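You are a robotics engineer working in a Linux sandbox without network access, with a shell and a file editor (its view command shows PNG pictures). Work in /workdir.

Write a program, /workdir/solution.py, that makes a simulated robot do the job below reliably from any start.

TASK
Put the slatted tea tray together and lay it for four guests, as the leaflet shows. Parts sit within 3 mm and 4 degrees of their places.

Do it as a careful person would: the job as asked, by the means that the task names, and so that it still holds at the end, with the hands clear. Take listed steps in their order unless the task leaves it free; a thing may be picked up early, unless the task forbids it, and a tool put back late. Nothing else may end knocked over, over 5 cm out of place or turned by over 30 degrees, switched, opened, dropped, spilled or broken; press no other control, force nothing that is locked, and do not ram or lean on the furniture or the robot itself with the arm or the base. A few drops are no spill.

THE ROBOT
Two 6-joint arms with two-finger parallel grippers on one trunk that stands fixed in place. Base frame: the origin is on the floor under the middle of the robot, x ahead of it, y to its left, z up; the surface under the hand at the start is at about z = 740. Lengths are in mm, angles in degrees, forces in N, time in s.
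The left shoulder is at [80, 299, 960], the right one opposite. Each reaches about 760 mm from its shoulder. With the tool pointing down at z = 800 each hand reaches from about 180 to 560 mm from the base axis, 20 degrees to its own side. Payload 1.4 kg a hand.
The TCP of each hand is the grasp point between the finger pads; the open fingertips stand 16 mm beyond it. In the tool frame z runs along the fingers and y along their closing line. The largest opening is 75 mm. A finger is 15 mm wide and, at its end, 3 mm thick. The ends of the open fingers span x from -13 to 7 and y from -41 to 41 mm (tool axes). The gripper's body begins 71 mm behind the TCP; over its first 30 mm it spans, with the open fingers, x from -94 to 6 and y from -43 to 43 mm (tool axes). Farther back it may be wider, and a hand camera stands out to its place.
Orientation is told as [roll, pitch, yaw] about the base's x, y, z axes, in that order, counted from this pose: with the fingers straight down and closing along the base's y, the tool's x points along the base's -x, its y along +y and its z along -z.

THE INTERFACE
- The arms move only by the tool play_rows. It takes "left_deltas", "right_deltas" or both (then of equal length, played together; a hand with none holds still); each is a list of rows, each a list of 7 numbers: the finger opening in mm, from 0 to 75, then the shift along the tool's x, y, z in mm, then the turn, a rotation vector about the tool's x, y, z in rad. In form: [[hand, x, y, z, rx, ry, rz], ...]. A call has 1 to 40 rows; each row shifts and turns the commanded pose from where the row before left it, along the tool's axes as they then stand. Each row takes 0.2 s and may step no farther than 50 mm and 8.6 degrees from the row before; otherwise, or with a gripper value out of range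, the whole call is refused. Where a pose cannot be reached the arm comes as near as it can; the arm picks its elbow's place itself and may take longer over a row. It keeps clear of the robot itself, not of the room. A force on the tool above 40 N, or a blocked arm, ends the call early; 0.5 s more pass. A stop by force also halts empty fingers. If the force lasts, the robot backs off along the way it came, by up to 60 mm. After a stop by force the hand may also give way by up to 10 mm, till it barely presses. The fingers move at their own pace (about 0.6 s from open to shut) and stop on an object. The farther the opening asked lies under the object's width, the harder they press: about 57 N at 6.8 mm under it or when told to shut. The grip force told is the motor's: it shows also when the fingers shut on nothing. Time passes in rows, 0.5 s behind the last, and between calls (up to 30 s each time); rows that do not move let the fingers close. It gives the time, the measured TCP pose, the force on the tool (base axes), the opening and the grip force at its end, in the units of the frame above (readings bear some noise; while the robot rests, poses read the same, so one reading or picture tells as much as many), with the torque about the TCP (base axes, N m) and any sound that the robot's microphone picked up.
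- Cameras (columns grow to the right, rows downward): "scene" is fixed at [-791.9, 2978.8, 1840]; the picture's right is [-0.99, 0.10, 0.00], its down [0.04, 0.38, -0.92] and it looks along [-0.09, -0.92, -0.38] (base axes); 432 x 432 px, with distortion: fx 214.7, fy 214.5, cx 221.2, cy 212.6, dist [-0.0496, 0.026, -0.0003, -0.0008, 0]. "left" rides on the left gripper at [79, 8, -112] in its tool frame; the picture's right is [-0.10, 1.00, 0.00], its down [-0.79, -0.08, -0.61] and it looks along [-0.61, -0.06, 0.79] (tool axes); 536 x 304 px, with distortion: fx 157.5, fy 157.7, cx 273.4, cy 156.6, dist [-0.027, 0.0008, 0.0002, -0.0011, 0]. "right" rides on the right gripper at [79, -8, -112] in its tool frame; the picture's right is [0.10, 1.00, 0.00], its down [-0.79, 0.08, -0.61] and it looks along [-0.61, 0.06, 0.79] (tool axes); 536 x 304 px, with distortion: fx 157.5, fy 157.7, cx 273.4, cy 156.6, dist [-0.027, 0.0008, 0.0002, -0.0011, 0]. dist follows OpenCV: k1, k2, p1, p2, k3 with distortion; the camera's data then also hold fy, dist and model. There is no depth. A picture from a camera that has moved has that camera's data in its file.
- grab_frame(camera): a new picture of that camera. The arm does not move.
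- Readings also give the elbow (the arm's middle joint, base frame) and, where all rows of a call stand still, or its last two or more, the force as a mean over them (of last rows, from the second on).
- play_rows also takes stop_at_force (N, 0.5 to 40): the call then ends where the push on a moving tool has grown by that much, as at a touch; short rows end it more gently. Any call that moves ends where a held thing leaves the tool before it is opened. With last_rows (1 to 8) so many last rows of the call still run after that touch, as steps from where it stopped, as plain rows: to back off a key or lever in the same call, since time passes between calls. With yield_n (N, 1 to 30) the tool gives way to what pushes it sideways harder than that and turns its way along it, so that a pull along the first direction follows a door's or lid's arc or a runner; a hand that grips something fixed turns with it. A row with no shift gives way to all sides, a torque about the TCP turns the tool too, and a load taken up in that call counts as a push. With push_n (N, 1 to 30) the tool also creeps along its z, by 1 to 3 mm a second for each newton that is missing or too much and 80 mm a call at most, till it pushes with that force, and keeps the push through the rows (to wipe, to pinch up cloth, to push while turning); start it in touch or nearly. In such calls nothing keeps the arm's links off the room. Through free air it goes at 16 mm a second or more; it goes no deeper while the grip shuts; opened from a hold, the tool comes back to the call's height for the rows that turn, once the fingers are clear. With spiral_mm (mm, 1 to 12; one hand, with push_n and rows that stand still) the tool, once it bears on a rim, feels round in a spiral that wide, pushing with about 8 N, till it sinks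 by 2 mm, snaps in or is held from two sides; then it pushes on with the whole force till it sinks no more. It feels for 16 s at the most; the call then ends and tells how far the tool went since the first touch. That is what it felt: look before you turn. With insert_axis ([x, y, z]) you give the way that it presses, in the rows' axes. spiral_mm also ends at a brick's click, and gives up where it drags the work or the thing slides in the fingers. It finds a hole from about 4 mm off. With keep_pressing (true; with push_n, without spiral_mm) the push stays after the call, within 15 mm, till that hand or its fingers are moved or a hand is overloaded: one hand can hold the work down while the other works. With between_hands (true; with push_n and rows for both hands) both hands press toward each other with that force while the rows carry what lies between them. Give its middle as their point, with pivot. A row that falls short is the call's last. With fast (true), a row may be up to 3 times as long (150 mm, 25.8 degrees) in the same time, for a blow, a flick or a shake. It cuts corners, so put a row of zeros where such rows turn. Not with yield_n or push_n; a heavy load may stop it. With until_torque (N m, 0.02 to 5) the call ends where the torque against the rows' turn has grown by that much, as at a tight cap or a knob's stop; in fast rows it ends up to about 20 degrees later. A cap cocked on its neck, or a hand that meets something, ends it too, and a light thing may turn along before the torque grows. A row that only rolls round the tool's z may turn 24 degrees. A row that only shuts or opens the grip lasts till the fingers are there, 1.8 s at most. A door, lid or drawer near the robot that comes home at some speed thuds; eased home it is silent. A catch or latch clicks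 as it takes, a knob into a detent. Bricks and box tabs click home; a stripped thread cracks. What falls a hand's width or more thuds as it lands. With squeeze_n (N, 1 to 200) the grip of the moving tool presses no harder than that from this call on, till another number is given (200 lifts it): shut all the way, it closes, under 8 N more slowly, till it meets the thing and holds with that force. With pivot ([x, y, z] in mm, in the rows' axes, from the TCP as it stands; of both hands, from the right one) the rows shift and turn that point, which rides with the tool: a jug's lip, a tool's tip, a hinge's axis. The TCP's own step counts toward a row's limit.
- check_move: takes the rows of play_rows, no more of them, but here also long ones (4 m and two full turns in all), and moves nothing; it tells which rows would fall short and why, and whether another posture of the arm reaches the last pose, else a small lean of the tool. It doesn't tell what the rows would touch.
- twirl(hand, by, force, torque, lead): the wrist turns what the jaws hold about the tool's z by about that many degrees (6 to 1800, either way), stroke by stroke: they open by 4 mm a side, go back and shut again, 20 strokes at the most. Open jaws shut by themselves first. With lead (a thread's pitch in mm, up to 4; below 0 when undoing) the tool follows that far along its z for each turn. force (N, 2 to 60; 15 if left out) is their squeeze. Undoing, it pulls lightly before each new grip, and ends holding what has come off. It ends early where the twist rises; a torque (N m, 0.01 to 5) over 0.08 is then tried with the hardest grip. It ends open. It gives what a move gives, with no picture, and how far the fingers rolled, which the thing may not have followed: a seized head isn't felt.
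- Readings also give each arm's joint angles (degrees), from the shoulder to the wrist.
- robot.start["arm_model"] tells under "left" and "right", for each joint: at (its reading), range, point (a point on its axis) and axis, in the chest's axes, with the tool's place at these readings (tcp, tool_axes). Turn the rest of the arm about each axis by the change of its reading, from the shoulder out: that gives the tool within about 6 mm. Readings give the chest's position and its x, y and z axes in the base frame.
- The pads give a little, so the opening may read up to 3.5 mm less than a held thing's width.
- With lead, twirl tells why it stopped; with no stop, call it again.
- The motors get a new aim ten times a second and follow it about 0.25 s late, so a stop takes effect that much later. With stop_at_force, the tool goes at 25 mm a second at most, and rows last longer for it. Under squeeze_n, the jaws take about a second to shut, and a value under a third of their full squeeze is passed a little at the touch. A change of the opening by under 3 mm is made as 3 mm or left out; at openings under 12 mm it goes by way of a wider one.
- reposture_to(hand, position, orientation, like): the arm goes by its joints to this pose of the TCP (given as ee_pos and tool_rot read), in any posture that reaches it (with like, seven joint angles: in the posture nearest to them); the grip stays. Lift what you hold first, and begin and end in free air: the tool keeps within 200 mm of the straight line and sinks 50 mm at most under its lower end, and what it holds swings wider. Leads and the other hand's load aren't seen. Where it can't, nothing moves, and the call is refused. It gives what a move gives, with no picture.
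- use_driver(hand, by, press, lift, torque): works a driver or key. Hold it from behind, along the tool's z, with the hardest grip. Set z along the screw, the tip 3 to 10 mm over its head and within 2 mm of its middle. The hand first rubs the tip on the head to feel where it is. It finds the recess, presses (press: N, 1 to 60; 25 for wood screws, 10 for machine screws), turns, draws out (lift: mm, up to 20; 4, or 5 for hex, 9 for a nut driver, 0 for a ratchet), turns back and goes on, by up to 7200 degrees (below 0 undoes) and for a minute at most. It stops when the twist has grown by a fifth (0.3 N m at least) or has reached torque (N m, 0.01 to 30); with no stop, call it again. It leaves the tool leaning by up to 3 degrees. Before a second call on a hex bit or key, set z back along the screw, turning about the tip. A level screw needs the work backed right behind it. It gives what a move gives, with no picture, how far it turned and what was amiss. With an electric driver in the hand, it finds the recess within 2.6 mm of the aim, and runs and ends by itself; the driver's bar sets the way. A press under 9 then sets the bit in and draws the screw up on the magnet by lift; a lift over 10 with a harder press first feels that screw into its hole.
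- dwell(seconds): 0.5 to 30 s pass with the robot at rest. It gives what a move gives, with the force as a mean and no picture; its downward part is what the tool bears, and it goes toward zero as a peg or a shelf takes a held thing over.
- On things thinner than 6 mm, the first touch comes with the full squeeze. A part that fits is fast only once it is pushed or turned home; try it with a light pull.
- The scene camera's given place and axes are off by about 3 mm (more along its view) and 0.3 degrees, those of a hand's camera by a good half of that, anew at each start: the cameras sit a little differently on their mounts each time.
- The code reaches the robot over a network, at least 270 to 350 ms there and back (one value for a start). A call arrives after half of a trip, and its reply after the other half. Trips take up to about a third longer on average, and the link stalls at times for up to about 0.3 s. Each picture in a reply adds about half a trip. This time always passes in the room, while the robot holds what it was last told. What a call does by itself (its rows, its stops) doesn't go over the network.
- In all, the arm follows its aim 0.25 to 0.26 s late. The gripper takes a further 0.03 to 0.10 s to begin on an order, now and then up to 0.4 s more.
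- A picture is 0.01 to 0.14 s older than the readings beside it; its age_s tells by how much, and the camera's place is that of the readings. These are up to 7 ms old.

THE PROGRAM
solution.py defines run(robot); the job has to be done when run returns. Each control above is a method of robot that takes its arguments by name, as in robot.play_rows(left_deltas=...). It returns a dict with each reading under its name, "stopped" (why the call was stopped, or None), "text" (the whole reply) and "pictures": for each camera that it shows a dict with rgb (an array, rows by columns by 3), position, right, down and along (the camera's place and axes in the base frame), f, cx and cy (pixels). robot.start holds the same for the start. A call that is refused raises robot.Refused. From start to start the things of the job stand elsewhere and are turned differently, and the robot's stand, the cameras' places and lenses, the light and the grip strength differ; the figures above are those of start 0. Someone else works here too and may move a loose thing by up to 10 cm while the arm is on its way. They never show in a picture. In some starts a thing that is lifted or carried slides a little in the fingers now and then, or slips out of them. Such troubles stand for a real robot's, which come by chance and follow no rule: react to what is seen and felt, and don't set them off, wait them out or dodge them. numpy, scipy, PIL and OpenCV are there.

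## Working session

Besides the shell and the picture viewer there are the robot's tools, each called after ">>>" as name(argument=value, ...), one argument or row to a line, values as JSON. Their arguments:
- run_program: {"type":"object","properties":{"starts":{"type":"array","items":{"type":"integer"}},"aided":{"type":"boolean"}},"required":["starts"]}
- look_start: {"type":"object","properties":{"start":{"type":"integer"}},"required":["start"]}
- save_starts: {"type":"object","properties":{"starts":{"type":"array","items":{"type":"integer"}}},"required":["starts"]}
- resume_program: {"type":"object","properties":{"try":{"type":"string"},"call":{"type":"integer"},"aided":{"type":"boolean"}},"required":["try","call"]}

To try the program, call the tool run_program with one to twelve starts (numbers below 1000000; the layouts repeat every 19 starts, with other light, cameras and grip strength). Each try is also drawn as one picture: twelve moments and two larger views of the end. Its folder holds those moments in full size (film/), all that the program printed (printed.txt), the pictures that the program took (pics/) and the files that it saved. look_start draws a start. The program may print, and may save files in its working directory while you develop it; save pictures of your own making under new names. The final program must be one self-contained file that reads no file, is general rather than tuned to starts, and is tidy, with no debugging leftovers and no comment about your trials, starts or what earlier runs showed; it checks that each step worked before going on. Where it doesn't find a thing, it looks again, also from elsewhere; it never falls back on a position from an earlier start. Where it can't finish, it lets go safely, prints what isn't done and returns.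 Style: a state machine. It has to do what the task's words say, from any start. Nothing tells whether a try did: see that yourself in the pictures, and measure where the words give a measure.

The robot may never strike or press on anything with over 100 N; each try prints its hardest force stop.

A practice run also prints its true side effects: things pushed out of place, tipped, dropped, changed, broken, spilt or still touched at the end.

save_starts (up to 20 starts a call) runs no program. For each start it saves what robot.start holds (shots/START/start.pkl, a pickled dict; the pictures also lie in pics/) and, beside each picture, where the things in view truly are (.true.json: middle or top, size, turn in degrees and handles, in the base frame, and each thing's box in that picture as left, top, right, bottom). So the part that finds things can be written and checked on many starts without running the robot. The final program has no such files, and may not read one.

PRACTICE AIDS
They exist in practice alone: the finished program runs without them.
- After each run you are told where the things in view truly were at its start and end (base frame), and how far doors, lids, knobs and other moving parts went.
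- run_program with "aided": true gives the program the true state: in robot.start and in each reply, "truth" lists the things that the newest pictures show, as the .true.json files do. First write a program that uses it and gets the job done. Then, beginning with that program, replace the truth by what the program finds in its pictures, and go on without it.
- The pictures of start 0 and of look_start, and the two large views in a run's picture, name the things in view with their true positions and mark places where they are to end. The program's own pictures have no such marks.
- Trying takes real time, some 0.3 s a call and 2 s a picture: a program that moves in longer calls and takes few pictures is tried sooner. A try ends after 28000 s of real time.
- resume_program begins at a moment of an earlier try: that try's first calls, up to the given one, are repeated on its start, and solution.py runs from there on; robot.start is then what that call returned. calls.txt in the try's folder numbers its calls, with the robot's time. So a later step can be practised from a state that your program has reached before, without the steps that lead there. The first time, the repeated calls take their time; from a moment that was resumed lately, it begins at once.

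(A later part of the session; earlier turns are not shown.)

```bash
cd /workdir && cat src/e_world.py
```

```text
# ------------------------------------------------------------------------------------------------------------- world

SEATED = np.array([0, 0, 0.2, 0.15, 0.15, 0])
LOOSE = np.array([6, 6, 2.5, 4, 4, 6.0])
SCALE_DOUBT = 0.008
LEAFLET_HEIGHT, LEAFLET_SLOPE = 270.0, 2.0
MAP_CORNER, MAP_SIZE, CELL, GRID = np.array([0.0, -1100.0]), np.array([1100, 2200]), 10, 2


def cells_under(points, size):
    return tuple(np.moveaxis(((points[..., :2] - MAP_CORNER) / size).astype(int).clip(0, MAP_SIZE // size - 1), -1, 0))


def relief(parts):
    """A fine map of how high the table and these parts on it stand."""
    heights = np.full(MAP_SIZE // GRID, TABLE, np.float32)
    for part in parts:
        if not isinstance(part.parent, Hand):
            points = apply(part.pose, part.shape.skin if lean(part.pose) < 30 else part.shape.surface)
            np.maximum.at(heights, cells_under(points, GRID), points[:, 2])
    return heights


def differ(shape, A, B, shift, angle):
    """Whether two poses of a shape lie more than a shift or an angle apart."""
    change = inverse(A) @ B
    return length(change[:3, 3]) > shift or max(lean(change), abs(heading(change)) if shape.period else 0) > angle


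def carry_over(T):
    """Turns a small motion of a frame into that of a frame which sits at T in it."""
    back = T[:3, :3].T
    return np.block([[back, -np.radians(back @ np.cross(np.eye(3), T[:3, 3]))], [np.zeros((3, 3)), back]])


class Part:
    """A part lies on the table (no parent), sits on another part, or is in a hand."""

    def __init__(self, shape, slot):
        self.shape, self.slot = shape, slot
        self.parent, self.local = None, None
        self.hits = self.misses = 0
        self.in_view = self.covered = False

    @property
    def pose(self):
        if self.local is None:
            raise Trouble(f"it is not known where the {self.shape.name} is")
        return self.local if self.parent is None else self.parent.pose @ self.local

    @property
    def middle(self):
        return apply(self.pose, self.shape.middle[None])[0]

    @property
    def resting(self):
        """The pose, upright unless the part clearly leans."""
        return upright(self.pose) if lean(self.pose) < 6 else self.pose

    @property
    def stands_on_table(self):
        return self.parent is None and abs(self.local[2, 3] - TABLE) < 2 and lean(self.local) < 2

    @property
    def astray(self):
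        """Whether the part leans, or lies on something other than the table."""
        return self.pose[2, 3] > TABLE + 5 or lean(self.pose) > 6

    @property
    def lost(self):
        return self.local is None or self.misses > 0


class World:
    """A Kalman filter over the arms' errors and the parts' poses, and a map of where the table is bare."""

    def __init__(self, hands):
        n = len(ARM_ERRORS)
        self.hands = hands
        for i, hand in enumerate(hands):
            hand.slot, hand.parent = slice(n * i, n * i + n), None
        shapes = [shape for shape in SHAPES for _ in range(shape.count)]
        self.parts = [Part(shape, slice(2 * n + 6 * i, 2 * n + 6 * i + 6)) for i, shape in enumerate(shapes)]
        self.covariance = np.diag(np.r_[ARM_ERRORS, ARM_ERRORS, np.zeros(6 * len(shapes))] ** 2)
        self.frame = self.parts[0]
        cells = (np.moveaxis(np.indices(MAP_SIZE // CELL), 0, -1) + 0.5) * CELL + MAP_CORNER
        self.cells = np.dstack([cells, np.full(cells.shape[:2], TABLE)])
        self.bare, self.white = np.zeros((2, *cells.shape[:2]), int)
        self.occupied = np.zeros(cells.shape[:2], bool)

    def of(self, shape):
        return [part for part in self.parts if part.shape is shape]

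    def known(self):
        return [part for part in self.parts if part.local is not None]

    def load_on(self, base):
        """The lid or sieve that sits on a vessel, if there is one."""
        return next((part for part in self.known() if part.parent is base and not part.lost), None)

    # ---- the filter

    def motion(self, thing):
        """How a part or a hand moves, in its own axes, per unit of the filter's state."""
        J = np.zeros((6, len(self.covariance)))
        if isinstance(thing, Hand):
            J[:, thing.slot] = thing.sensitivity()
        elif thing is not None:
            J = carry_over(thing.local) @ self.motion(thing.parent)
            J[:, thing.slot] += np.eye(6)
        return J

    def relative_motion(self, parts, hand):
        back, own = inverse(hand.pose), self.motion(hand)
        return np.vstack([self.motion(part) - carry_over(back @ part.pose) @ own for part in parts])

    def blur(self, part, spread):
        """Add doubt to a part's pose: in its own axes or, while it is held, in those of the tool."""
        A = carry_over(part.local if isinstance(part.parent, Hand) else np.eye(4)) * spread
        self.covariance[part.slot, part.slot] += A @ A.T

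    def forget(self, part, axes, spread):
        rows = np.arange(part.slot.start, part.slot.stop)[axes]
        self.covariance[rows, :] = self.covariance[:, rows] = 0
        self.covariance[rows, rows] = np.square(spread)

    def attach(self, part, parent):
        """Let a part move with another parent from now on."""
        local = part.pose if parent is None else inverse(parent.pose) @ part.pose
        change = np.eye(len(self.covariance))
        change[part.slot] = self.motion(part) - carry_over(local) @ self.motion(parent)
        self.covariance = change @ self.covariance @ change.T
        part.parent, part.local = parent, local

    def seat(self, part, height):
        """Take it that a part stands upright at this height over its parent."""
        part.local = flat(*part.local[:2, 3], height, heading(part.local))
        self.forget(part, [2, 3, 4], SEATED[2:5])

    def drop(self, part):
        """Take it that a part has fallen, and lies somewhere under where it was."""
        part.parent, part.local, part.misses = None, flat(*part.pose[:2, 3], TABLE, heading(part.pose)), 1
        self.forget(part, np.arange(6), SEATED + (15, 15, 0, 0, 0, 10))

    def age(self, hand):
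        """An arm's wandering error fades and renews itself as the arm moves."""
        if hand.travelled:
            kept, rows = np.exp(-0.03 - hand.travelled / 40), np.arange(hand.slot.start, hand.slot.stop)[WANDER]
            self.covariance[rows, :] *= kept
            self.covariance[:, rows] *= kept
            self.covariance[rows, rows] += (1 - kept ** 2) * ARM_ERRORS[WANDER] ** 2
            hand.errors[WANDER] *= kept
            hand.travelled = 0.0

    def absorb(self, hand, pairs):
        """Update the filter by sightings of parts."""
        parts, n = [part for part, _ in pairs], 6 * len(pairs)
        information, pull = np.zeros((n, n)), np.zeros(n)
        for i, (part, s) in enumerate(pairs):
            ray, own = np.r_[s.eye, 0, 0, 0], slice(6 * i, 6 * i + 6)
            bias = np.diag(np.r_[[length(s.eye) / 900] * 3, [min(1.0, 20 / max(part.shape.half))] * 3] ** 2)
            damping = np.linalg.inv(np.eye(6) + s.information @ (bias + np.outer(ray, ray) * SCALE_DOUBT ** 2))
            information[own, own], pull[own] = damping @ s.information, damping @ s.pull
        x = np.zeros(len(self.covariance))
        for _ in range(3):
            A, back = self.relative_motion(parts, hand), inverse(hand.camera)
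            miss = np.concatenate([difference(s.seen, back @ part.pose) for part, s in pairs])
            gain = self.covariance @ A.T @ np.linalg.inv(np.eye(n) + information @ A @ self.covariance @ A.T)
            step = gain @ (pull + information @ (A @ x - miss)) - x
            x += step
            for other in self.hands:
                other.errors += step[other.slot]
            for part in self.known():
                part.local = part.local @ nudge(step[part.slot])
        self.covariance -= gain @ information @ A @ self.covariance
        self.covariance = (self.covariance + self.covariance.T) / 2

    # ---- looking

    def look(self, hand, shot=None, fallen=None):
        """Take a picture, follow the known parts in it, and search it for the lost ones, but for a kind that may have fallen over."""
        picture = hand.picture(shot)
        self.age(hand)
        for part in self.known():
            part.in_view = False
            self.blur(part, (0.3, 0.1, 0.3, 0.25, 0.5, 0.25) if part.parent is hand else (0.04, 0.04, 0, 0, 0, 0.03))
        self.track(hand, picture, fallen)
        self.merge_twins()
        for shapes in ((SLAT, PAN, FRAME), (TEAPOT, PITCHER, SIEVE, CUP, LID)):
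            self.search(hand, picture, [shape for shape in shapes if shape is not fallen])
        self.map_table(hand, picture)
        picture.camera = hand.camera
        return picture

    def scene(self, hand, but=()):
        back = inverse(hand.camera)
        return [(part.shape, back @ part.pose) for part in self.known() if part not in but and not part.lost]

    def fit(self, hand, picture, parts, extra=0.0):
        A, back = self.relative_motion(parts, hand), inverse(hand.camera)
        covariance = A @ self.covariance @ A.T + np.diag(np.resize(SEATED * 2 + 0.25 + extra, len(A)) ** 2)
        return align(picture, [(part.shape, back @ part.pose) for part in parts], covariance, self.scene(hand, parts))

    def track(self, hand, picture, fallen):
        back = inverse(hand.camera)
        middles = {part: (back @ part.pose)[:3, 3] for part in self.known()
                   if not part.covered and not (part.lost and part.shape is fallen)}
        parts = [part for part, at in middles.items() if length(at) < 330 + 5 * max(part.shape.half) and length(at) < 750
                 and at[2] > 0.3 * length(at) - max(part.shape.half)]
        if not parts:
            return
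        pairs = list(zip(parts, self.fit(hand, picture, parts)))
        good = [(part, s) for part, s in pairs if s.good and (not part.lost or s.share > 0.3 and s.agreement > 0.72)]
        if good:
            self.absorb(hand, good)
        for part, s in pairs:
            if (part, s) not in good and s.amount > 10 and s.share > 0.25:
                spread = LOOSE * (1, 1, 0, 0, 0, 1) if part.stands_on_table else LOOSE
                wide, = self.fit(hand, picture, [part], spread)
                if wide.good and wide.support > 0.5 and wide.agreement > 0.75 and (wide.share > 0.45 or part.parent is hand):
                    self.blur(part, spread)
                    self.absorb(hand, [(part, wide)])
                    good.append((part, wide))
                elif s.agreement > 0.7 and not part.lost:
                    self.absorb(hand, [(part, s)])
                    good.append((part, s))
                elif s.share > 0.4 and s.amount > 14 and part.parent is not hand and s.eye[2] > 0.3 * length(s.eye):
                    part.misses += 1
            if part.parent is hand and part not in dict(good):
                good += self.find_in_hand(hand, picture, part)
        for part, s in good:
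            part.hits, part.misses, part.in_view, part.sighting = part.hits + 1, 0, True, s

    def merge_twins(self):
        """Where two parts have come to follow the same thing, give up the one that has been seen less."""
        for a, b in permutations(self.parts, 2):
            if a.shape is b.shape and not a.lost and b.local is not None and b.parent is None:
                if length(a.middle - b.middle) < 9 and (a.parent or a.hits >= b.hits):
                    b.local, b.in_view = None, False

    def compare(self, hand, picture, part, options, spread=LOOSE / 2):
        """Sightings of a part at some poses in the tool's axes, and a score for each."""
        others, covariance = self.scene(hand, [part]), np.diag(spread) ** 2
        tries = [align(picture, [(part.shape, inverse(hand.mount) @ option)], covariance, others)[0] for option in options]
        return tries, np.array([s.good * (s.agreement + 0.3 * s.support) * s.amount / (s.amount + 3) for s in tries])

    def find_in_hand(self, hand, picture, part, options=None):
        """Try other poses for a held part: by default, those after a slide in the fingers and a swing between them."""
        if options is None:
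            down = -hand.pose[2, :3]
            options = [pose(slide * down) @ pose((0, 0, 8), turn(1, swing)) @ flat(0, 0, -8) @ part.local
                       for slide in np.arange(0, 0.7 * part.shape.height + 1, 8) for swing in range(-45, 46, 15)]
        tries, scores = self.compare(hand, picture, part, options, LOOSE / 1.5)
        s = tries[scores.argmax()]
        if scores.max() < 0.8:
            return []
        part.local = hand.mount @ s.seen
        self.blur(part, LOOSE)
        self.absorb(hand, [(part, s)])
        return [(part, s)]

    def check_heading(self, hand, picture, part):
        """From close by, make sure of which way a lip or a spout points."""
        if part.shape.period == 360 and part.in_view and part.shape.opens_to(part.sighting.eye):
            turns = flat(0, 0, 0, np.arange(0, 360, 15))
            tries, scores = self.compare(hand, picture, part, inverse(hand.pose) @ part.pose @ turns, (0.7, 0.7, 0.7, 0.7, 0.7, 6))
            if scores.max() > max(1.02, scores[[-1, 0, 1]].max() + 0.06):
                part.local = part.local @ turns[scores.argmax()]
                self.forget(part, [5], 10)
                self.absorb(hand, [(part, tries[scores.argmax()])])

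    def expected(self, hand, picture):
        """For each colour, the pixels that the parts which are not lost account for."""
        masks = {colour: np.zeros_like(picture.blind) for colour in picture.colours}
        for shape, seen in self.scene(hand):
            solid = np.vstack([shape.extremes, shape.surface[:300]])
            for colour, mask in masks.items():
                if colour in (COLOUR[shape.contrast], "wood") or shape is SLAT:
                    picture.paint(mask, apply(seen, solid), int(shape is not SLAT or colour in ("yellow", "wood")))
        return {colour: cv2.dilate(mask, np.ones((7, 7), np.uint8)) > 0 for colour, mask in masks.items()}

    def guesses(self, hand, picture, shape, patch):
        """Poses at which a shape might make a patch; an oblong's y axis points away from the robot."""
        camera = hand.camera
        rays = picture.rays(cv2.convexHull(cv2.findNonZero(patch))[:, 0]) @ camera[:3, :3].T
        for level in self.levels(shape, camera[:3, 3], rays.mean(0)) if rays[:, 2].max() < -0.2 else ():
            ground = camera[:3, 3] + rays * (level + shape.waist - camera[2, 3]) / rays[:, 2:]
            (x, y), sides, angle = cv2.minAreaRect(ground[:, :2].astype(np.float32))
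            short, long = np.array(sorted(sides)) / 2 / sorted(shape.half)
            if not (0.45 < long < 2.6 and 0.5 < short < 2.0) or length(np.array([x, y]) - camera[:2, 3]) > 620:
                continue
            if shape.period == 180:
                yaws = [(angle + 90 * ((sides[0] > sides[1]) != (shape.half[0] > shape.half[1]))) % 180 - 180]
            else:
                yaws = np.arange(0, 360, 30) if shape.period else [0.0]
                depth = cv2.distanceTransform(np.pad(patch, 1), cv2.DIST_L2, 5)[1:-1, 1:-1]
                ray = camera[:3, :3] @ picture.rays(np.argwhere(depth > 0.8 * depth.max()).mean(0)[None, ::-1])[0]
                x, y, _ = camera[:3, 3] + ray * (level + shape.waist - camera[2, 3]) / ray[2]
            yield from (flat(x, y, level, yaw) for yaw in yaws)

    def levels(self, shape, eye, ray):
        """The heights at which a part seen along this ray may stand."""
        if shape is not FRAME and self.frame.local is not None:
            spot = apply(inverse(self.frame.pose), (eye + ray * (TABLE + FRAME.height + shape.waist - eye[2]) / ray[2])[None])[0]
            if (np.abs(spot[:2]) < np.array(FRAME.half) + 10).all():
                return TABLE, TABLE + FRAME.floor + 1, TABLE + FRAME.ledge_top, TABLE + FRAME.height
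        return TABLE,

    def candidates(self, hand, picture, shape, expected):
        """Sightings of an upright shape in the patches of its colour that no known part accounts for, with score and level."""
        colour = COLOUR[shape.contrast]
        mask = (picture.colours[colour] & ~expected[colour] & (picture.blind == 0)).astype(np.uint8)
        mask = cv2.morphologyEx(cv2.morphologyEx(mask, cv2.MORPH_CLOSE, np.ones((2, 2))), cv2.MORPH_OPEN, np.ones((3, 3)))
        guesses = [guess for patch in pieces(mask) for guess in self.guesses(hand, picture, shape, patch)]
        guesses += [raised(base.pose, base.shape.height - shape.plug) for base in self.known()
                    if shape in (SIEVE, LID) and base.in_view and isinstance(base.shape, shape.covers)]
        back, others, own = inverse(hand.camera), self.scene(hand), self.motion(hand)
        for guess in guesses:
            A = carry_over(inverse(hand.pose) @ guess) @ own
            doubt = np.sqrt(np.diag(A @ self.covariance @ A.T)).clip(0, 15)
            spread = np.r_[9, 9, doubt[2] + 0.5, doubt[3:5] + 0.3, 4 if shape.period == 180 else 12]
            s, = align(picture, [(shape, back @ guess)], np.diag(spread) ** 2, others)
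            if s.good and s.share > 0.55 and s.agreement > 0.72 and s.inside > 0.55 and s.outside < 0.35:
                yield s.agreement + 0.1 * s.share, s, guess[2, 3]

    def search(self, hand, picture, shapes):
        shapes = [shape for shape in shapes if any(part.lost and part.parent is not hand for part in self.of(shape))]
        if not shapes:
            return
        expected, pairs = self.expected(hand, picture), []
        found = [candidate for shape in shapes for candidate in self.candidates(hand, picture, shape, expected)]
        for _, s, level in sorted(found, key=lambda candidate: -candidate[0]):
            at = hand.camera @ s.fitted
            gaps = {part: length(part.middle - apply(at, s.shape.middle[None])[0]) for part in self.known()}
            free = [part for part in self.of(s.shape) if part.lost and part.parent is not hand]
            rivals = [part for part, gap in gaps.items() if gap < (12 if s.shape is SLAT else 27) and not part.lost
                      and (part.shape is s.shape or part.shape.period != 180)]
            if not free or rivals or any(s.overlaps(other) for _, other in pairs):
                continue
            part = min(free, key=lambda p: gaps.get(p, 150))
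            part.parent, part.local = None, flat(*at[:2, 3], level, heading(at))
            self.forget(part, np.arange(6), SEATED + (60, 60, 0, 0, 0, 15) if level == TABLE else LOOSE * (10, 10, 2, 1, 1, 2))
            part.hits, part.misses, part.in_view, part.sighting = 1, 0, True, s
            pairs.append((part, s))
        if pairs:
            self.absorb(hand, pairs)

    def map_table(self, hand, picture):
        """Count, for each cell of the table, how often it showed bare wood or something white and unknown."""
        for part in self.known():
            if part.in_view and part.hits > 1 and part.parent is None:
                self.occupied[cells_under(apply(part.pose, part.shape.skin[::9]), CELL)] = True
        if sum(part.in_view for part in self.known()) < 3:
            return
        Q = apply(inverse(hand.camera), self.cells.reshape(-1, 3))
        pixels = picture.project(Q)
        clear = picture.shows(Q) & (length(Q) < min(800, 3.3 * (hand.camera[2, 3] - TABLE)))
        clear &= ~picture.lookup(self.expected(hand, picture)["wood"], pixels)
        wood = cv2.erode(cv2.medianBlur(picture.colours["wood"].astype(np.uint8), 5), np.ones((3, 3))) > 0
        self.bare += (clear & picture.lookup(wood, pixels)).reshape(self.bare.shape)
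        self.white += (clear & picture.lookup(picture.pale, pixels)).reshape(self.bare.shape)

    def leaflet(self):
        """How high the leaflet may stand over each cell: it is white, stands behind the frame and leans back."""
        spots = apply(inverse(self.frame.pose), self.cells) if self.frame.local is not None else 0 * self.cells
        white = (spots[..., 1] > 200) & (self.white > self.bare) & (cv2.dilate(self.occupied.astype(np.uint8), np.ones((3, 3))) == 0)
        for operation, size in ((cv2.MORPH_OPEN, 3), (cv2.MORPH_CLOSE, 7), (cv2.MORPH_OPEN, 9)):
            white = cv2.morphologyEx(white.astype(np.uint8), operation, np.ones((size, size)))
        near = (white > 0) & (np.abs(spots[..., 0]) < 350)
        if not near.any():
            return white * np.float32(LEAFLET_HEIGHT)
        depths = [spots @ turn(2, angle)[:, 1] for angle in range(-30, 31, 2)]
        depth = max((depth - depth[near].min() for depth in depths), key=lambda depth: np.exp(-depth[near] / 20).sum())
        rise = np.where(depth > -15, LEAFLET_SLOPE * (depth + 18), np.inf)
        return (cv2.dilate(white, np.ones((3, 3))) * np.minimum(rise, LEAFLET_HEIGHT)).astype(np.float32)

    def table(self):
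        return cv2.morphologyEx(((self.bare > self.white) | self.occupied).astype(np.uint8), cv2.MORPH_CLOSE, np.ones((3, 3))) > 0

    def work_area(self):
        """The cells of bare table among the places where parts have been seen."""
        hull = np.zeros(self.bare.shape, np.uint8)
        cv2.fillConvexPoly(hull, cv2.convexHull(np.argwhere(self.occupied)[:, ::-1].astype(np.int32)), 1)
        return (cv2.dilate(hull, np.ones((11, 11))) > 0) & self.table()



class Evidence:
    """What some pictures of the table say together about where a missing part lies, at whatever lean."""

    def __init__(self, world, shape, pictures):
        self.shape, self.parts = shape, [part for part in world.known() if not part.lost]
        self.heights, self.table, self.rng = relief(self.parts), world.table(), np.random.default_rng(0)
        self.views = [(picture, *self.votes(picture)) for picture in pictures]
        self.body = shape.middle + 0.9 * (shape.surface[:70] - shape.middle)

    def votes(self, picture):
        """For each pixel: whether it speaks for the part or against it, and how far off the known things are."""
        colour = COLOUR[self.shape.contrast]
        depths = np.full((2, *picture.blind.shape), 9999, np.float32)
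        for part in self.parts:
            Q = apply(inverse(picture.camera) @ part.pose, np.vstack([part.shape.skin, part.shape.surface]))
            Q = Q[Q[:, 2] > 20]
            column, row = np.clip(picture.project(Q).round(), 0, picture.size - 1).astype(int).T
            np.minimum.at(depths[int(COLOUR[part.shape.contrast] == colour)], (row, column), length(Q))
        unlike, alike = cv2.erode(depths[0], np.ones((3, 3))), cv2.erode(depths[1], np.ones((5, 5)))
        votes = np.where(picture.colours[colour], alike >= unlike, -1) * (picture.blind == 0)
        return np.pad(cv2.blur(votes.astype(np.float32), (3, 3))[1:-1, 1:-1], 1), np.minimum(unlike, alike)

    def at(self, points):
        """The votes for some points; the background beyond the table has none to give."""
        total = -2.0 * len(self.views) * (points[..., 2] < self.heights[cells_under(points, GRID)] - 2)
        for picture, votes, depths in self.views:
            eye, Q = picture.camera[:3, 3], apply(inverse(picture.camera), points)
            pixels = picture.project(Q)
            ground = eye + (points - eye) * (eye[2] - TABLE) / np.maximum(eye[2] - points[..., 2:], 1)
            seen = (Q[..., 2] > 20) & (length(Q) < picture.lookup(depths, pixels) + 5)
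            total += seen * np.minimum(picture.lookup(votes, pixels), self.table[cells_under(ground, CELL)])
        return total

    def clues(self):
        """The points in space that most pictures speak for, the best one first."""
        points = [np.zeros((1, 3))]
        for picture, votes, _ in self.views:
            rays = picture.rays(self.rng.permutation(np.argwhere(votes > 0.6))[:3000, ::-1]) @ picture.camera[:3, :3].T
            rays = rays[rays[:, 2] < -0.4]
            drops = TABLE + self.rng.uniform(0, 120, (12, len(rays), 1)) - picture.camera[2, 3]
            points.append((picture.camera[:3, 3] + rays * drops / rays[:, 2:]).reshape(-1, 3))
        points = np.vstack(points)
        votes = self.at(points)
        return points[np.argsort(-votes)[:min(300, (votes > max(0.7, 0.6 * votes.max())).sum())]]

    def scores(self, T):
        points = apply(T, self.shape.extremes), apply(T, self.body)
        gap = np.minimum(*((p[..., 2] - self.heights[cells_under(p, GRID)]).min(-1) for p in points))
        return self.at(points[1]).mean(-1) - 0.04 * np.abs(gap) - 9 * (lean(T) > self.shape.most_lean)

    def rough_poses(self, clues):
        """Unlike poses in which the part takes in the clues, rests on something and keeps out of what is seen to be empty."""
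        R = Rotation.random(6000, self.rng).as_matrix()
        R[::4] = turn(2, self.rng.uniform(0, 360, 1500))
        T = pose(self.rng.choice(clues, len(R)) - (R @ self.rng.choice(self.body, len(R))[..., None])[..., 0], R)
        T, middle = T[np.argsort(-self.scores(T))[:60]], pose(self.shape.middle)
        for spread in np.geomspace(6, 1, 16):
            steps = self.rng.normal(0, spread, (len(T) * 16, 6)) * (self.rng.random((len(T) * 16, 6)) < 0.5)
            steps[::16] = 0
            tries = T[:, None] @ middle @ nudge(steps * np.r_[1, 1, 1, self.shape.wobble]).reshape(-1, 16, 4, 4) @ inverse(middle)
            scores = self.scores(tries)
            T, scores = tries[np.arange(len(T)), scores.argmax(1)], scores.max(1)
        chosen = []
        for i in np.argsort(-scores):
            if scores[i] > max(0.5 * scores.max(), 0) and all(differ(self.shape, T[i], other, 10, 18) for other in chosen):
                chosen.append(T[i])
        return chosen[:14]

    def refined(self, T):
        """The pose near by whose outline best fits all pictures, and the share of the outline that they bear out."""
        for spread in (3.0, 1.5, 0.7):
            doubt = np.diag(spread * np.r_[1, 1, 1, self.shape.wobble]) ** 2
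            information, pull, found, amount = np.linalg.inv(doubt), np.zeros(6), 0.0, 15.0
            for picture, _, _ in self.views:
                back = inverse(picture.camera)
                s, = align(picture, [(self.shape, back @ T)], doubt, [(part.shape, back @ part.pose) for part in self.parts])
                information += s.information
                pull += s.pull + s.information @ difference(back @ T, s.seen)
                found, amount = found + s.agreement * s.amount, amount + s.amount
            T = T @ nudge(np.linalg.solve(information, pull))
        return found / amount, T
```

```bash
cd /workdir && cat src/d_arm.py src/z_dev.py src/zz_drop.txt build.py
```

```text
# -------------------------------------------------------------------------------------------------------------- arms

UPPER_ARM, FOREARM, WRIST, ELBOW_BEND = 264.0, 252.24, 74.2, 13.72
TOOL, DOWN = np.array([44.0, 0.0, 166.1]), np.diag([-1.0, 1.0, -1.0])
LOWEST, HIGHEST = np.array([-148, -88, 2, -88, 2, -118.0]), np.array([173, 118, 175, 88, 178, 118.0])
WIDE_OPEN = 75.0
FRICTION = np.array([0.25, 0.75, 0.4, 0.35, 0.35, 0.4])

# Spread of an arm's errors: joint offsets, sag, slack in the gears, the tool's offset, and what wanders with the posture.
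ARM_ERRORS = np.r_[[1.2] * 6, [0.4] * 3, [0.15] * 6, [5] * 3, [3] * 3, [1.5] * 3, [0.4] * 3]
OFFSET, WANDER = slice(15, 21), slice(21, 27)


class Trouble(Exception):
    """A step did not go as planned."""


def from_reading(position, angles):
    return pose(position, Rotation.from_euler("xyz", angles, degrees=True).as_matrix() @ DOWN)


class Hand:
    """One arm. Its pose is where the tool truly is, as far as the pictures have told."""

    def __init__(self, robot, side):
        self.robot, self.side, self.sign = robot, side, 1 if side == "left" else -1
        self.shoulder = np.array([60.0, 300.0 * self.sign, 960.0])
        self.gripper, self.wood = Gripper(self.sign), WOOD
        self.errors, self.slack, self.travelled = np.zeros(len(ARM_ERRORS)), np.zeros(6), 0.0
        self.bias, self.friction, self.held_up = np.zeros(6), FRICTION.copy(), False
        self.read(robot.start)
        self.aim, self.command, self.opening = self.forward(self.q), self.q, WIDE_OPEN
        shot = robot.start["pictures"][side]
        axes = Rotation.from_matrix(np.c_[shot["right"], shot["down"], shot["along"]]).as_matrix()
        self.mount = inverse(self.forward(self.q)) @ pose(shot["position"], axes)
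        self.mount_doubt = np.diag([2.0, 2.0, 2.0, 0.1, 0.1, 0.1]) ** 2

    # ---- kinematics

    def forward(self, q):
        q, s = np.moveaxis(np.asarray(q, float), -1, 0), self.sign
        a, b = np.radians(q[1]), np.radians(q[1] + q[2] - ELBOW_BEND)
        swing = turn(2, -s * q[0])
        pitch = swing @ turn(1, q[1] + q[2] + q[3] - 180)
        R = pitch @ turn(0, s * (q[4] - 90)) @ turn(2, s * q[5]) @ DOWN
        out, up = 20 + UPPER_ARM * np.sin(a) + FOREARM * np.sin(b), UPPER_ARM * np.cos(a) + FOREARM * np.cos(b)
        wrist = self.shoulder + swing[..., 0] * out[..., None] + UP * up[..., None] - WRIST * pitch[..., 2]
        return pose(wrist + R @ TOOL, R)

    def backward(self, T):
        """Joint angles for a pose, or for the nearest one if it is too far, and their margin to the arm's limits."""
        s, R = self.sign, T[..., :3, :3]
        W = T[..., :3, 3] - R @ TOOL - self.shoulder
        swing = np.degrees(np.arctan2(W[..., 1], W[..., 0]))
        M = turn(2, -swing) @ R @ DOWN
        pitch, roll = np.arctan2(M[..., 0, 2], M[..., 2, 2]), -np.arcsin(np.clip(M[..., 1, 2], -1, 1))
        out, up = length(W[..., :2]) + WRIST * np.sin(pitch) - 20, W[..., 2] + WRIST * np.cos(pitch)
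        span = np.hypot(out, up)
        bend = np.arccos(np.clip((span ** 2 - UPPER_ARM ** 2 - FOREARM ** 2) / (2 * UPPER_ARM * FOREARM), -1, 0.985))
        lift = np.arctan2(out, up) - np.arctan2(FOREARM * np.sin(bend), UPPER_ARM + FOREARM * np.cos(bend))
        lift, bend, pitch, roll, spin = np.degrees([lift, bend, pitch, roll, np.arctan2(M[..., 1, 0], M[..., 1, 1])])
        q = np.stack([-s * swing, lift, bend + ELBOW_BEND, pitch + 180 - lift - bend - ELBOW_BEND, 90 + s * roll, s * spin], -1)
        limits = np.minimum(q - LOWEST, HIGHEST - q).min(-1)
        return q, np.minimum(np.minimum(UPPER_ARM + FOREARM - span, limits), (length(W[..., :2]) - 90) / 3)

    def joint_errors(self, q):
        """How the true joint angles differ from the read ones, per unit of each error."""
        hand = -0.4 * np.sin(np.radians(q[..., 1] + q[..., 2] + q[..., 3] - 180))
        elbow = hand + np.sin(np.radians(q[..., 1] + q[..., 2] - ELBOW_BEND))
        load = np.stack([elbow + 1.5 * np.sin(np.radians(q[..., 1])) - 1.5, elbow - 1, hand], -1)
        table = np.zeros(q.shape + (15,))
        table[..., :6], table[..., 9:] = np.eye(6), np.diag(self.slack)
        table[..., [1, 2, 3], [6, 7, 8]] = load
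        return table

    def offset(self):
        return nudge(self.errors[OFFSET] + self.errors[WANDER])

    def pose_at(self, q):
        return self.forward(q + self.joint_errors(q) @ self.errors[:15]) @ self.offset()

    def joints_for(self, T):
        """The readings at which the tool truly has this pose, and the margin to the arm's limits."""
        true, margin = self.backward(T @ inverse(self.offset()))
        q = true - self.joint_errors(true) @ self.errors[:15]
        q = true - self.joint_errors(q) @ self.errors[:15]
        return q, np.minimum(margin, self.backward(self.forward(q))[1])

    @property
    def pose(self):
        return self.pose_at(self.q)

    @property
    def camera(self):
        return self.pose @ self.mount

    def sensitivity(self):
        """How the tool moves, in its own axes, per unit of each error."""
        here = self.pose
        joints = np.array([difference(here, T) for T in self.pose_at(self.q + 0.01 * np.eye(6))]).T * 100
        return np.hstack([joints @ self.joint_errors(self.q), np.eye(6), np.eye(6)])

    # ---- motion

    def read(self, reply):
        self.q = self.backward(from_reading(reply[self.side + "_ee_pos"], reply[self.side + "_tool_rot"]))[0]
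        self.width, self.force = reply[self.side + "_grip_width"], np.array(reply[self.side + "_force"])

    def passed(self, waypoints):
        """Follow the slack in the gears along the joint angles that the arm went through."""
        for step in np.diff(waypoints, axis=0):
            self.slack = np.clip(self.slack + step / 0.15, -1, 1)
            self.travelled += length(step)

    def anchor(self, q):
        """Make the commanded pose known again by sending the arm, joint by joint, to these readings."""
        T, before = self.forward(q), self.q
        position, angles = T[:3, 3].round(1), Rotation.from_matrix(T[:3, :3] @ DOWN).as_euler("xyz", degrees=True).round(1)
        try:
            self.read(self.robot.reposture_to(hand=self.side, position=position.tolist(), orientation=angles.tolist(),
                                              like=np.insert(q, 2, 0).tolist()))
            self.aim, self.command = from_reading(position, angles), q
        except self.robot.Refused:
            self.aim, self.command = self.forward(self.q), self.q
        self.passed([before, self.q])

    def rows(self, commands):
        """Rows that lead through joint commands, rounded as the robot rounds them."""
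        for T in self.forward(commands):
            step = difference(self.aim, T)
            for left in range(int(max(length(step[:3]) / 45, length(step[3:]) / 8)) + 1, 0, -1):
                step = difference(self.aim, T) / left
                shift, twist = step[:3].round(1), np.radians(step[3:]).round(3)
                self.aim = self.aim @ nudge(np.r_[shift, np.degrees(twist)])
                yield [float(self.opening), *shift.tolist(), *twist.tolist()]

    def play(self, commands, **options):
        """Play joint commands; a stop loses the commanded pose."""
        rows = list(self.rows(commands))
        self.command = commands[-1]
        for first in range(0, len(rows), 40):
            try:
                reply = self.robot.play_rows(**{self.side + "_deltas": rows[first:first + 40]}, **options)
                self.read(reply)
                stopped = reply["stopped"] or "out of reach" in reply["text"] and "a pose was out of reach"
            except self.robot.Refused as refusal:
                stopped = refusal
            if stopped:
                self.anchor(self.q)
                raise Trouble(f"the {self.side} arm was stopped: {stopped}")

    def follow(self, waypoints, speed=150.0, learn=True):
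        """Go through joint readings, leading each joint by what it lags behind in its direction of travel. A nearly
        straight elbow has to move slowly, or the forearm swings past its aim."""
        way = np.vstack([self.q, waypoints])
        poses = self.forward(way)
        steps = np.array([difference(a, b) for a, b in zip(poses, poses[1:])])
        elbow = np.abs(np.diff(90 / (np.maximum(way[:, 2] - ELBOW_BEND, 5) + 3)))
        spans = np.maximum.reduce([length(steps[:, :3]) / speed, length(steps[:, 3:]) / min(speed / 4, 30), elbow])
        time = np.r_[0, np.cumsum(spans + 1e-6)]
        ticks = np.linspace(0, time[-1], int(time[-1] / 0.2) + 2)
        way = np.stack([np.interp(ticks, time, joint) for joint in way.T], -1)
        commands, direction, mark, lag = [], np.zeros(6), way[0], self.q - self.command
        for q in way[1:]:
            moving = np.abs(q - mark) > 0.05
            direction, mark = np.where(moving, np.sign(q - mark), direction), np.where(moving, q, mark)
            lag = np.where(direction == 0, lag, self.bias - direction * self.friction)
            commands.append(q - lag)
        self.play(commands + commands[-1:])
        self.passed([*way[:-1], self.q])
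        self.held_up = self.forward(self.q)[2, 3] - poses[-1, 2, 3] > 8
        if learn and not self.held_up:
            surprise = (self.q - way[-1]) * (direction != 0) / max(1, np.abs(self.q - way[-1]).max())
            self.bias += np.where(np.abs(way - way[0]).max(0) > 5, 0.5, 0.4) * surprise
            self.friction = (self.friction - 0.2 * surprise * direction).clip(0.4 * FRICTION, 1.8 * FRICTION)

    def shift(self, T, speed=50.0, learn=True):
        """Move the tool straight to a pose near by."""
        here = self.pose
        step = difference(here, T)
        self.follow([self.joints_for(here @ nudge(step * share))[0] for share in (0.25, 0.5, 0.75, 1)], speed, learn)

    def rise(self, height, speed=70.0):
        self.shift(raised(self.pose, height), speed)

    def back_off(self, height):
        """Rise after a stop. A stretched arm reads forces that are not there, so it is drawn in by its joints."""
        if self.q[2] > 45:
            self.rise(height, 40)
        else:
            inward = unit((self.shoulder - self.pose[:3, 3]) * (1, 1, 0))
            self.anchor(self.joints_for(pose(height * (UP + 0.15 * inward)) @ self.pose)[0])

    def fingers(self, opening, **options):
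        self.opening = opening
        self.play([self.command] * 3, **options)

    def picture(self, shot=None):
        """Take a picture; while the fingers are wide open, their outline tells where the camera sits."""
        picture = Picture(shot or self.robot.grab_frame(camera=self.side)["pictures"][self.side], self.wood)
        self.wood = picture.wood
        if self.width > WIDE_OPEN - 0.7 and self.mount_doubt[0, 0] > 0.015:
            guess = inverse(self.mount)
            sighting, = align(picture, [(self.gripper, guess)], self.mount_doubt + np.diag([1, 1, 1, 0, 0, 0]))
            if sighting.agreement > 0.6:
                doubt = np.linalg.inv(sighting.information) + np.diag([0.2, 0.2, 0.2, 0.1, 0.1, 0.1]) ** 2
                gain = self.mount_doubt @ np.linalg.inv(self.mount_doubt + doubt)
                self.mount = inverse(guess @ nudge(gain @ difference(guess, sighting.fitted)))
                self.mount_doubt -= gain @ self.mount_doubt
        picture.mask(self.gripper, self.width, self.mount)
        return picture



# ---- dev hooks
import pickle, time as _time, traceback, builtins
_trace=[]
def print(*a):
    if not _trace: _trace.append(open('trace.txt','w'))
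    builtins.print(*a,file=_trace[0],flush=True)
    if str(a[0]).startswith(('SUMMARY','Traceback')): builtins.print(*a)
np.set_printoptions(linewidth=220, suppress=True, precision=1)
_NAME={'clay teapot':TEAPOT,'clay teapot lid':LID,'tasting cup':CUP,'tea pitcher':PITCHER,'tea sieve':SIEVE,'slat':SLAT,'drip pan':PAN,'tea tray frame':FRAME}
class _Rec:
    def __init__(s,robot): s.r=robot;s.Refused=robot.Refused;s.start=robot.start;s.log=[];s.n=0;s.truth=robot.start.get('truth');s.t=0
    def __getattr__(s,name):
        def call(**k):
            try: o=getattr(s.r,name)(**k)
            except s.Refused as e: s.log.append((name,k,str(e)));print('   REFUSED',name,e);raise
            s.n+=1;s.t=o.get('time',s.t)
            if name=='grab_frame': s.truth=o.get('truth')
            s.log.append((name,k,{a:({c:{x:y for x,y in p.items() if x!='rgb'} for c,p in b.items()} if a=='pictures' else b) for a,b in o.items()}))
            extra=[l for l in o['text'].split('\n') if not l.startswith(('time','left_','right_','chest')) and 'joints allow' not in l and 'stops so far' not in l] if name!='grab_frame' else []
            if extra: print('   TEXT',s.n,extra)
            return o
        return call
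def _truth_of(rec,part,ref=None):
    ts=[t for t in rec.truth or [] if _NAME.get(t['name']) is part.shape]
    if not ts or part.local is None: return None
    t=min(ts,key=lambda t:length(np.array(t['centre'][:2])-part.pose[:2,3]))
    return t if length(np.array(t['centre'][:2])-part.pose[:2,3])<35 else None
def _rel(rec,job):
    p,st=job.part,job.stop
    if p is None or p.local is None: return ''
    s=''
    if st is not None and (st.base is None or st.base.local is not None) and length((off:=inverse(st.pose)@p.pose)[:2,3])<30:
        s=f" est {off[:3,3]} yaw {wrap(heading(off),p.shape.period or 1e-9):.1f} lean {lean(off):.1f}"
        t,b=_truth_of(rec,p),st.base and _truth_of(rec,st.base)
        if t and b:
            by=b['yaw']+(180 if st.base.shape is FRAME and abs(wrap(b['yaw']-heading(st.base.pose)))>90 else 0)
            o=inverse(flat(*b['centre'][:2],b['centre'][2]-st.base.shape.height/2,by)@st.place)@flat(*t['centre'][:2],t['centre'][2]-p.shape.height/2,t['yaw'])
            s+=f" TRUE {o[:3,3]} yaw {wrap(heading(o),p.shape.period or 1e-9):.1f} tilt {t.get('tilt')}"
    if job.hand and job.grip is not None and p.parent is not job.hand:
        if job._state in('reach','grasp'): s+=f" grasp {difference(job.hand.pose,job.grasp_pose())}"
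    if p.parent is job.hand: s+=f" inhand {difference(job.grips.held[job.grip],inverse(p.local))}"
    if job._state in('reach','grasp','recover','search','check') and (t:=_truth_of(rec,p)): s+=f" M{p.middle} L{lean(p.pose):.0f} T{t['centre']} {t['yaw']} {t['tilt']}"
    return s
def run(robot):
    rec=_Rec(robot);job=Job(rec);job._state='';job._tr=job._n=0;looks=[];look=job.world.look
    def logged(hand,shot=None,fallen=None):
        t0=_time.time();pic=look(hand,shot,fallen);W=job.world;p=job.part
        looks.append(dict(n=0 if shot else rec.n,side=hand.side,state=job._state,cam=hand.camera,mount=hand.mount,width=hand.width,truth=rec.truth,parts=[(q.shape.name,q.pose,q.in_view,q.lost) for q in W.known()]))
        sg=getattr(p,'sighting',None)
        print(f"   {looks[-1]['n']:4d} {hand.side[0]} see {sum(q.in_view for q in W.parts):2d}{'F' if W.frame.in_view else ' '}",'' if p is None else f"{'P%.2f'%sg.agreement if p.in_view else '--'}",[q.shape.name for q in W.known() if q.lost] or '',_rel(rec,job))
        return pic
    job.world.look=logged
    for name in 'survey choose search reach grasp carry put_aside set_aside set_down let_go check inspect finish recover give_up feel_in'.split():
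        def wrapped(f=getattr(job,name),name=name):
            job._state=name;info='';job._n+=1;job._tr+=name=='recover'
            if name=='reach':
                G=job.grips.held[job.grip];info=f"{job.goal.name} {job.hand.side} fam {(GRIPS[job.part.shape]+[None]*5+PINCHES[job.part.shape]).index(job.grips)} at {job.part.pose[:3,3]} lean {lean(job.part.pose):.0f} tilt {180-lean(job.part.pose@G):.0f} to {job.stop and (job.stop.name,job.stop.pose[:2,3])}"
            if name in('carry','check'): info=f'width {job.hand.width}'
            if name not in('choose','let_go'): print(f'{rec.t:6.0f}s {name} {info}')
            return f()
        wrapped.__name__=name;setattr(job,name,wrapped)
    if 'DEV' in globals(): DEV(job,rec)
    try: job.run()
    except Exception: print(traceback.format_exc())
    finally:
        pickle.dump(dict(log=rec.log,looks=looks,start={k:v for k,v in robot.start.items() if k!='pictures'},bare=job.world.bare,white=job.world.white),open('log.pkl','wb'))
        print('SUMMARY',f'troubles {job._tr} states {job._n}',[(g.name,g.tries) for g in job.goals if g.tries!=1],'undone',[g.name for g in job.goals if not g.done])
def DEV(job,rec):
    rng=np.random.default_rng(int(abs(rec.start['left_ee_pos'][0]*1000+rec.start['right_ee_pos'][1]*77)))
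    names=['drip pan','slat 2','slat 4','slat 6','pitcher','teapot','sieve','lid','cup 1','cup 2','cup 4']
    w=np.array([.6,.6,.6,.6,2,2,1.5,1.5,1,1,1]);todo=set(rng.choice(names,3,replace=False,p=w/w.sum()));print('SUMMARY drops',sorted(map(str,todo)))
    for hand in job.hands:
        def follow(way,*a,f=hand.follow,hand=hand,**k):
            if job._state=='carry' and job.goal.name in todo and len(way)>8:
                todo.discard(job.goal.name);share=rng.uniform(.2,.85);f(way[:int(len(way)*share)],*a,**k)
                print(f'   DROP {job.goal.name} share {share:.2f} from {job.part.pose[:3,3]}')
                hand.fingers(min(75,job.grips.width+6));hand.fingers(0);raise Trouble('practice drop')
            return f(way,*a,**k)
        hand.follow=follow
import glob,sys
files=sorted(glob.glob('/workdir/src/[a-y]_*.py'))+([] if 'final' in sys.argv else ['/workdir/src/z_dev.py'])+(['/workdir/src/zz_drop.txt'] if 'drop' in sys.argv else [])
open('/workdir/solution.py','w').write('\n'.join(open(f).read().rstrip()+'\n' for f in files))
```

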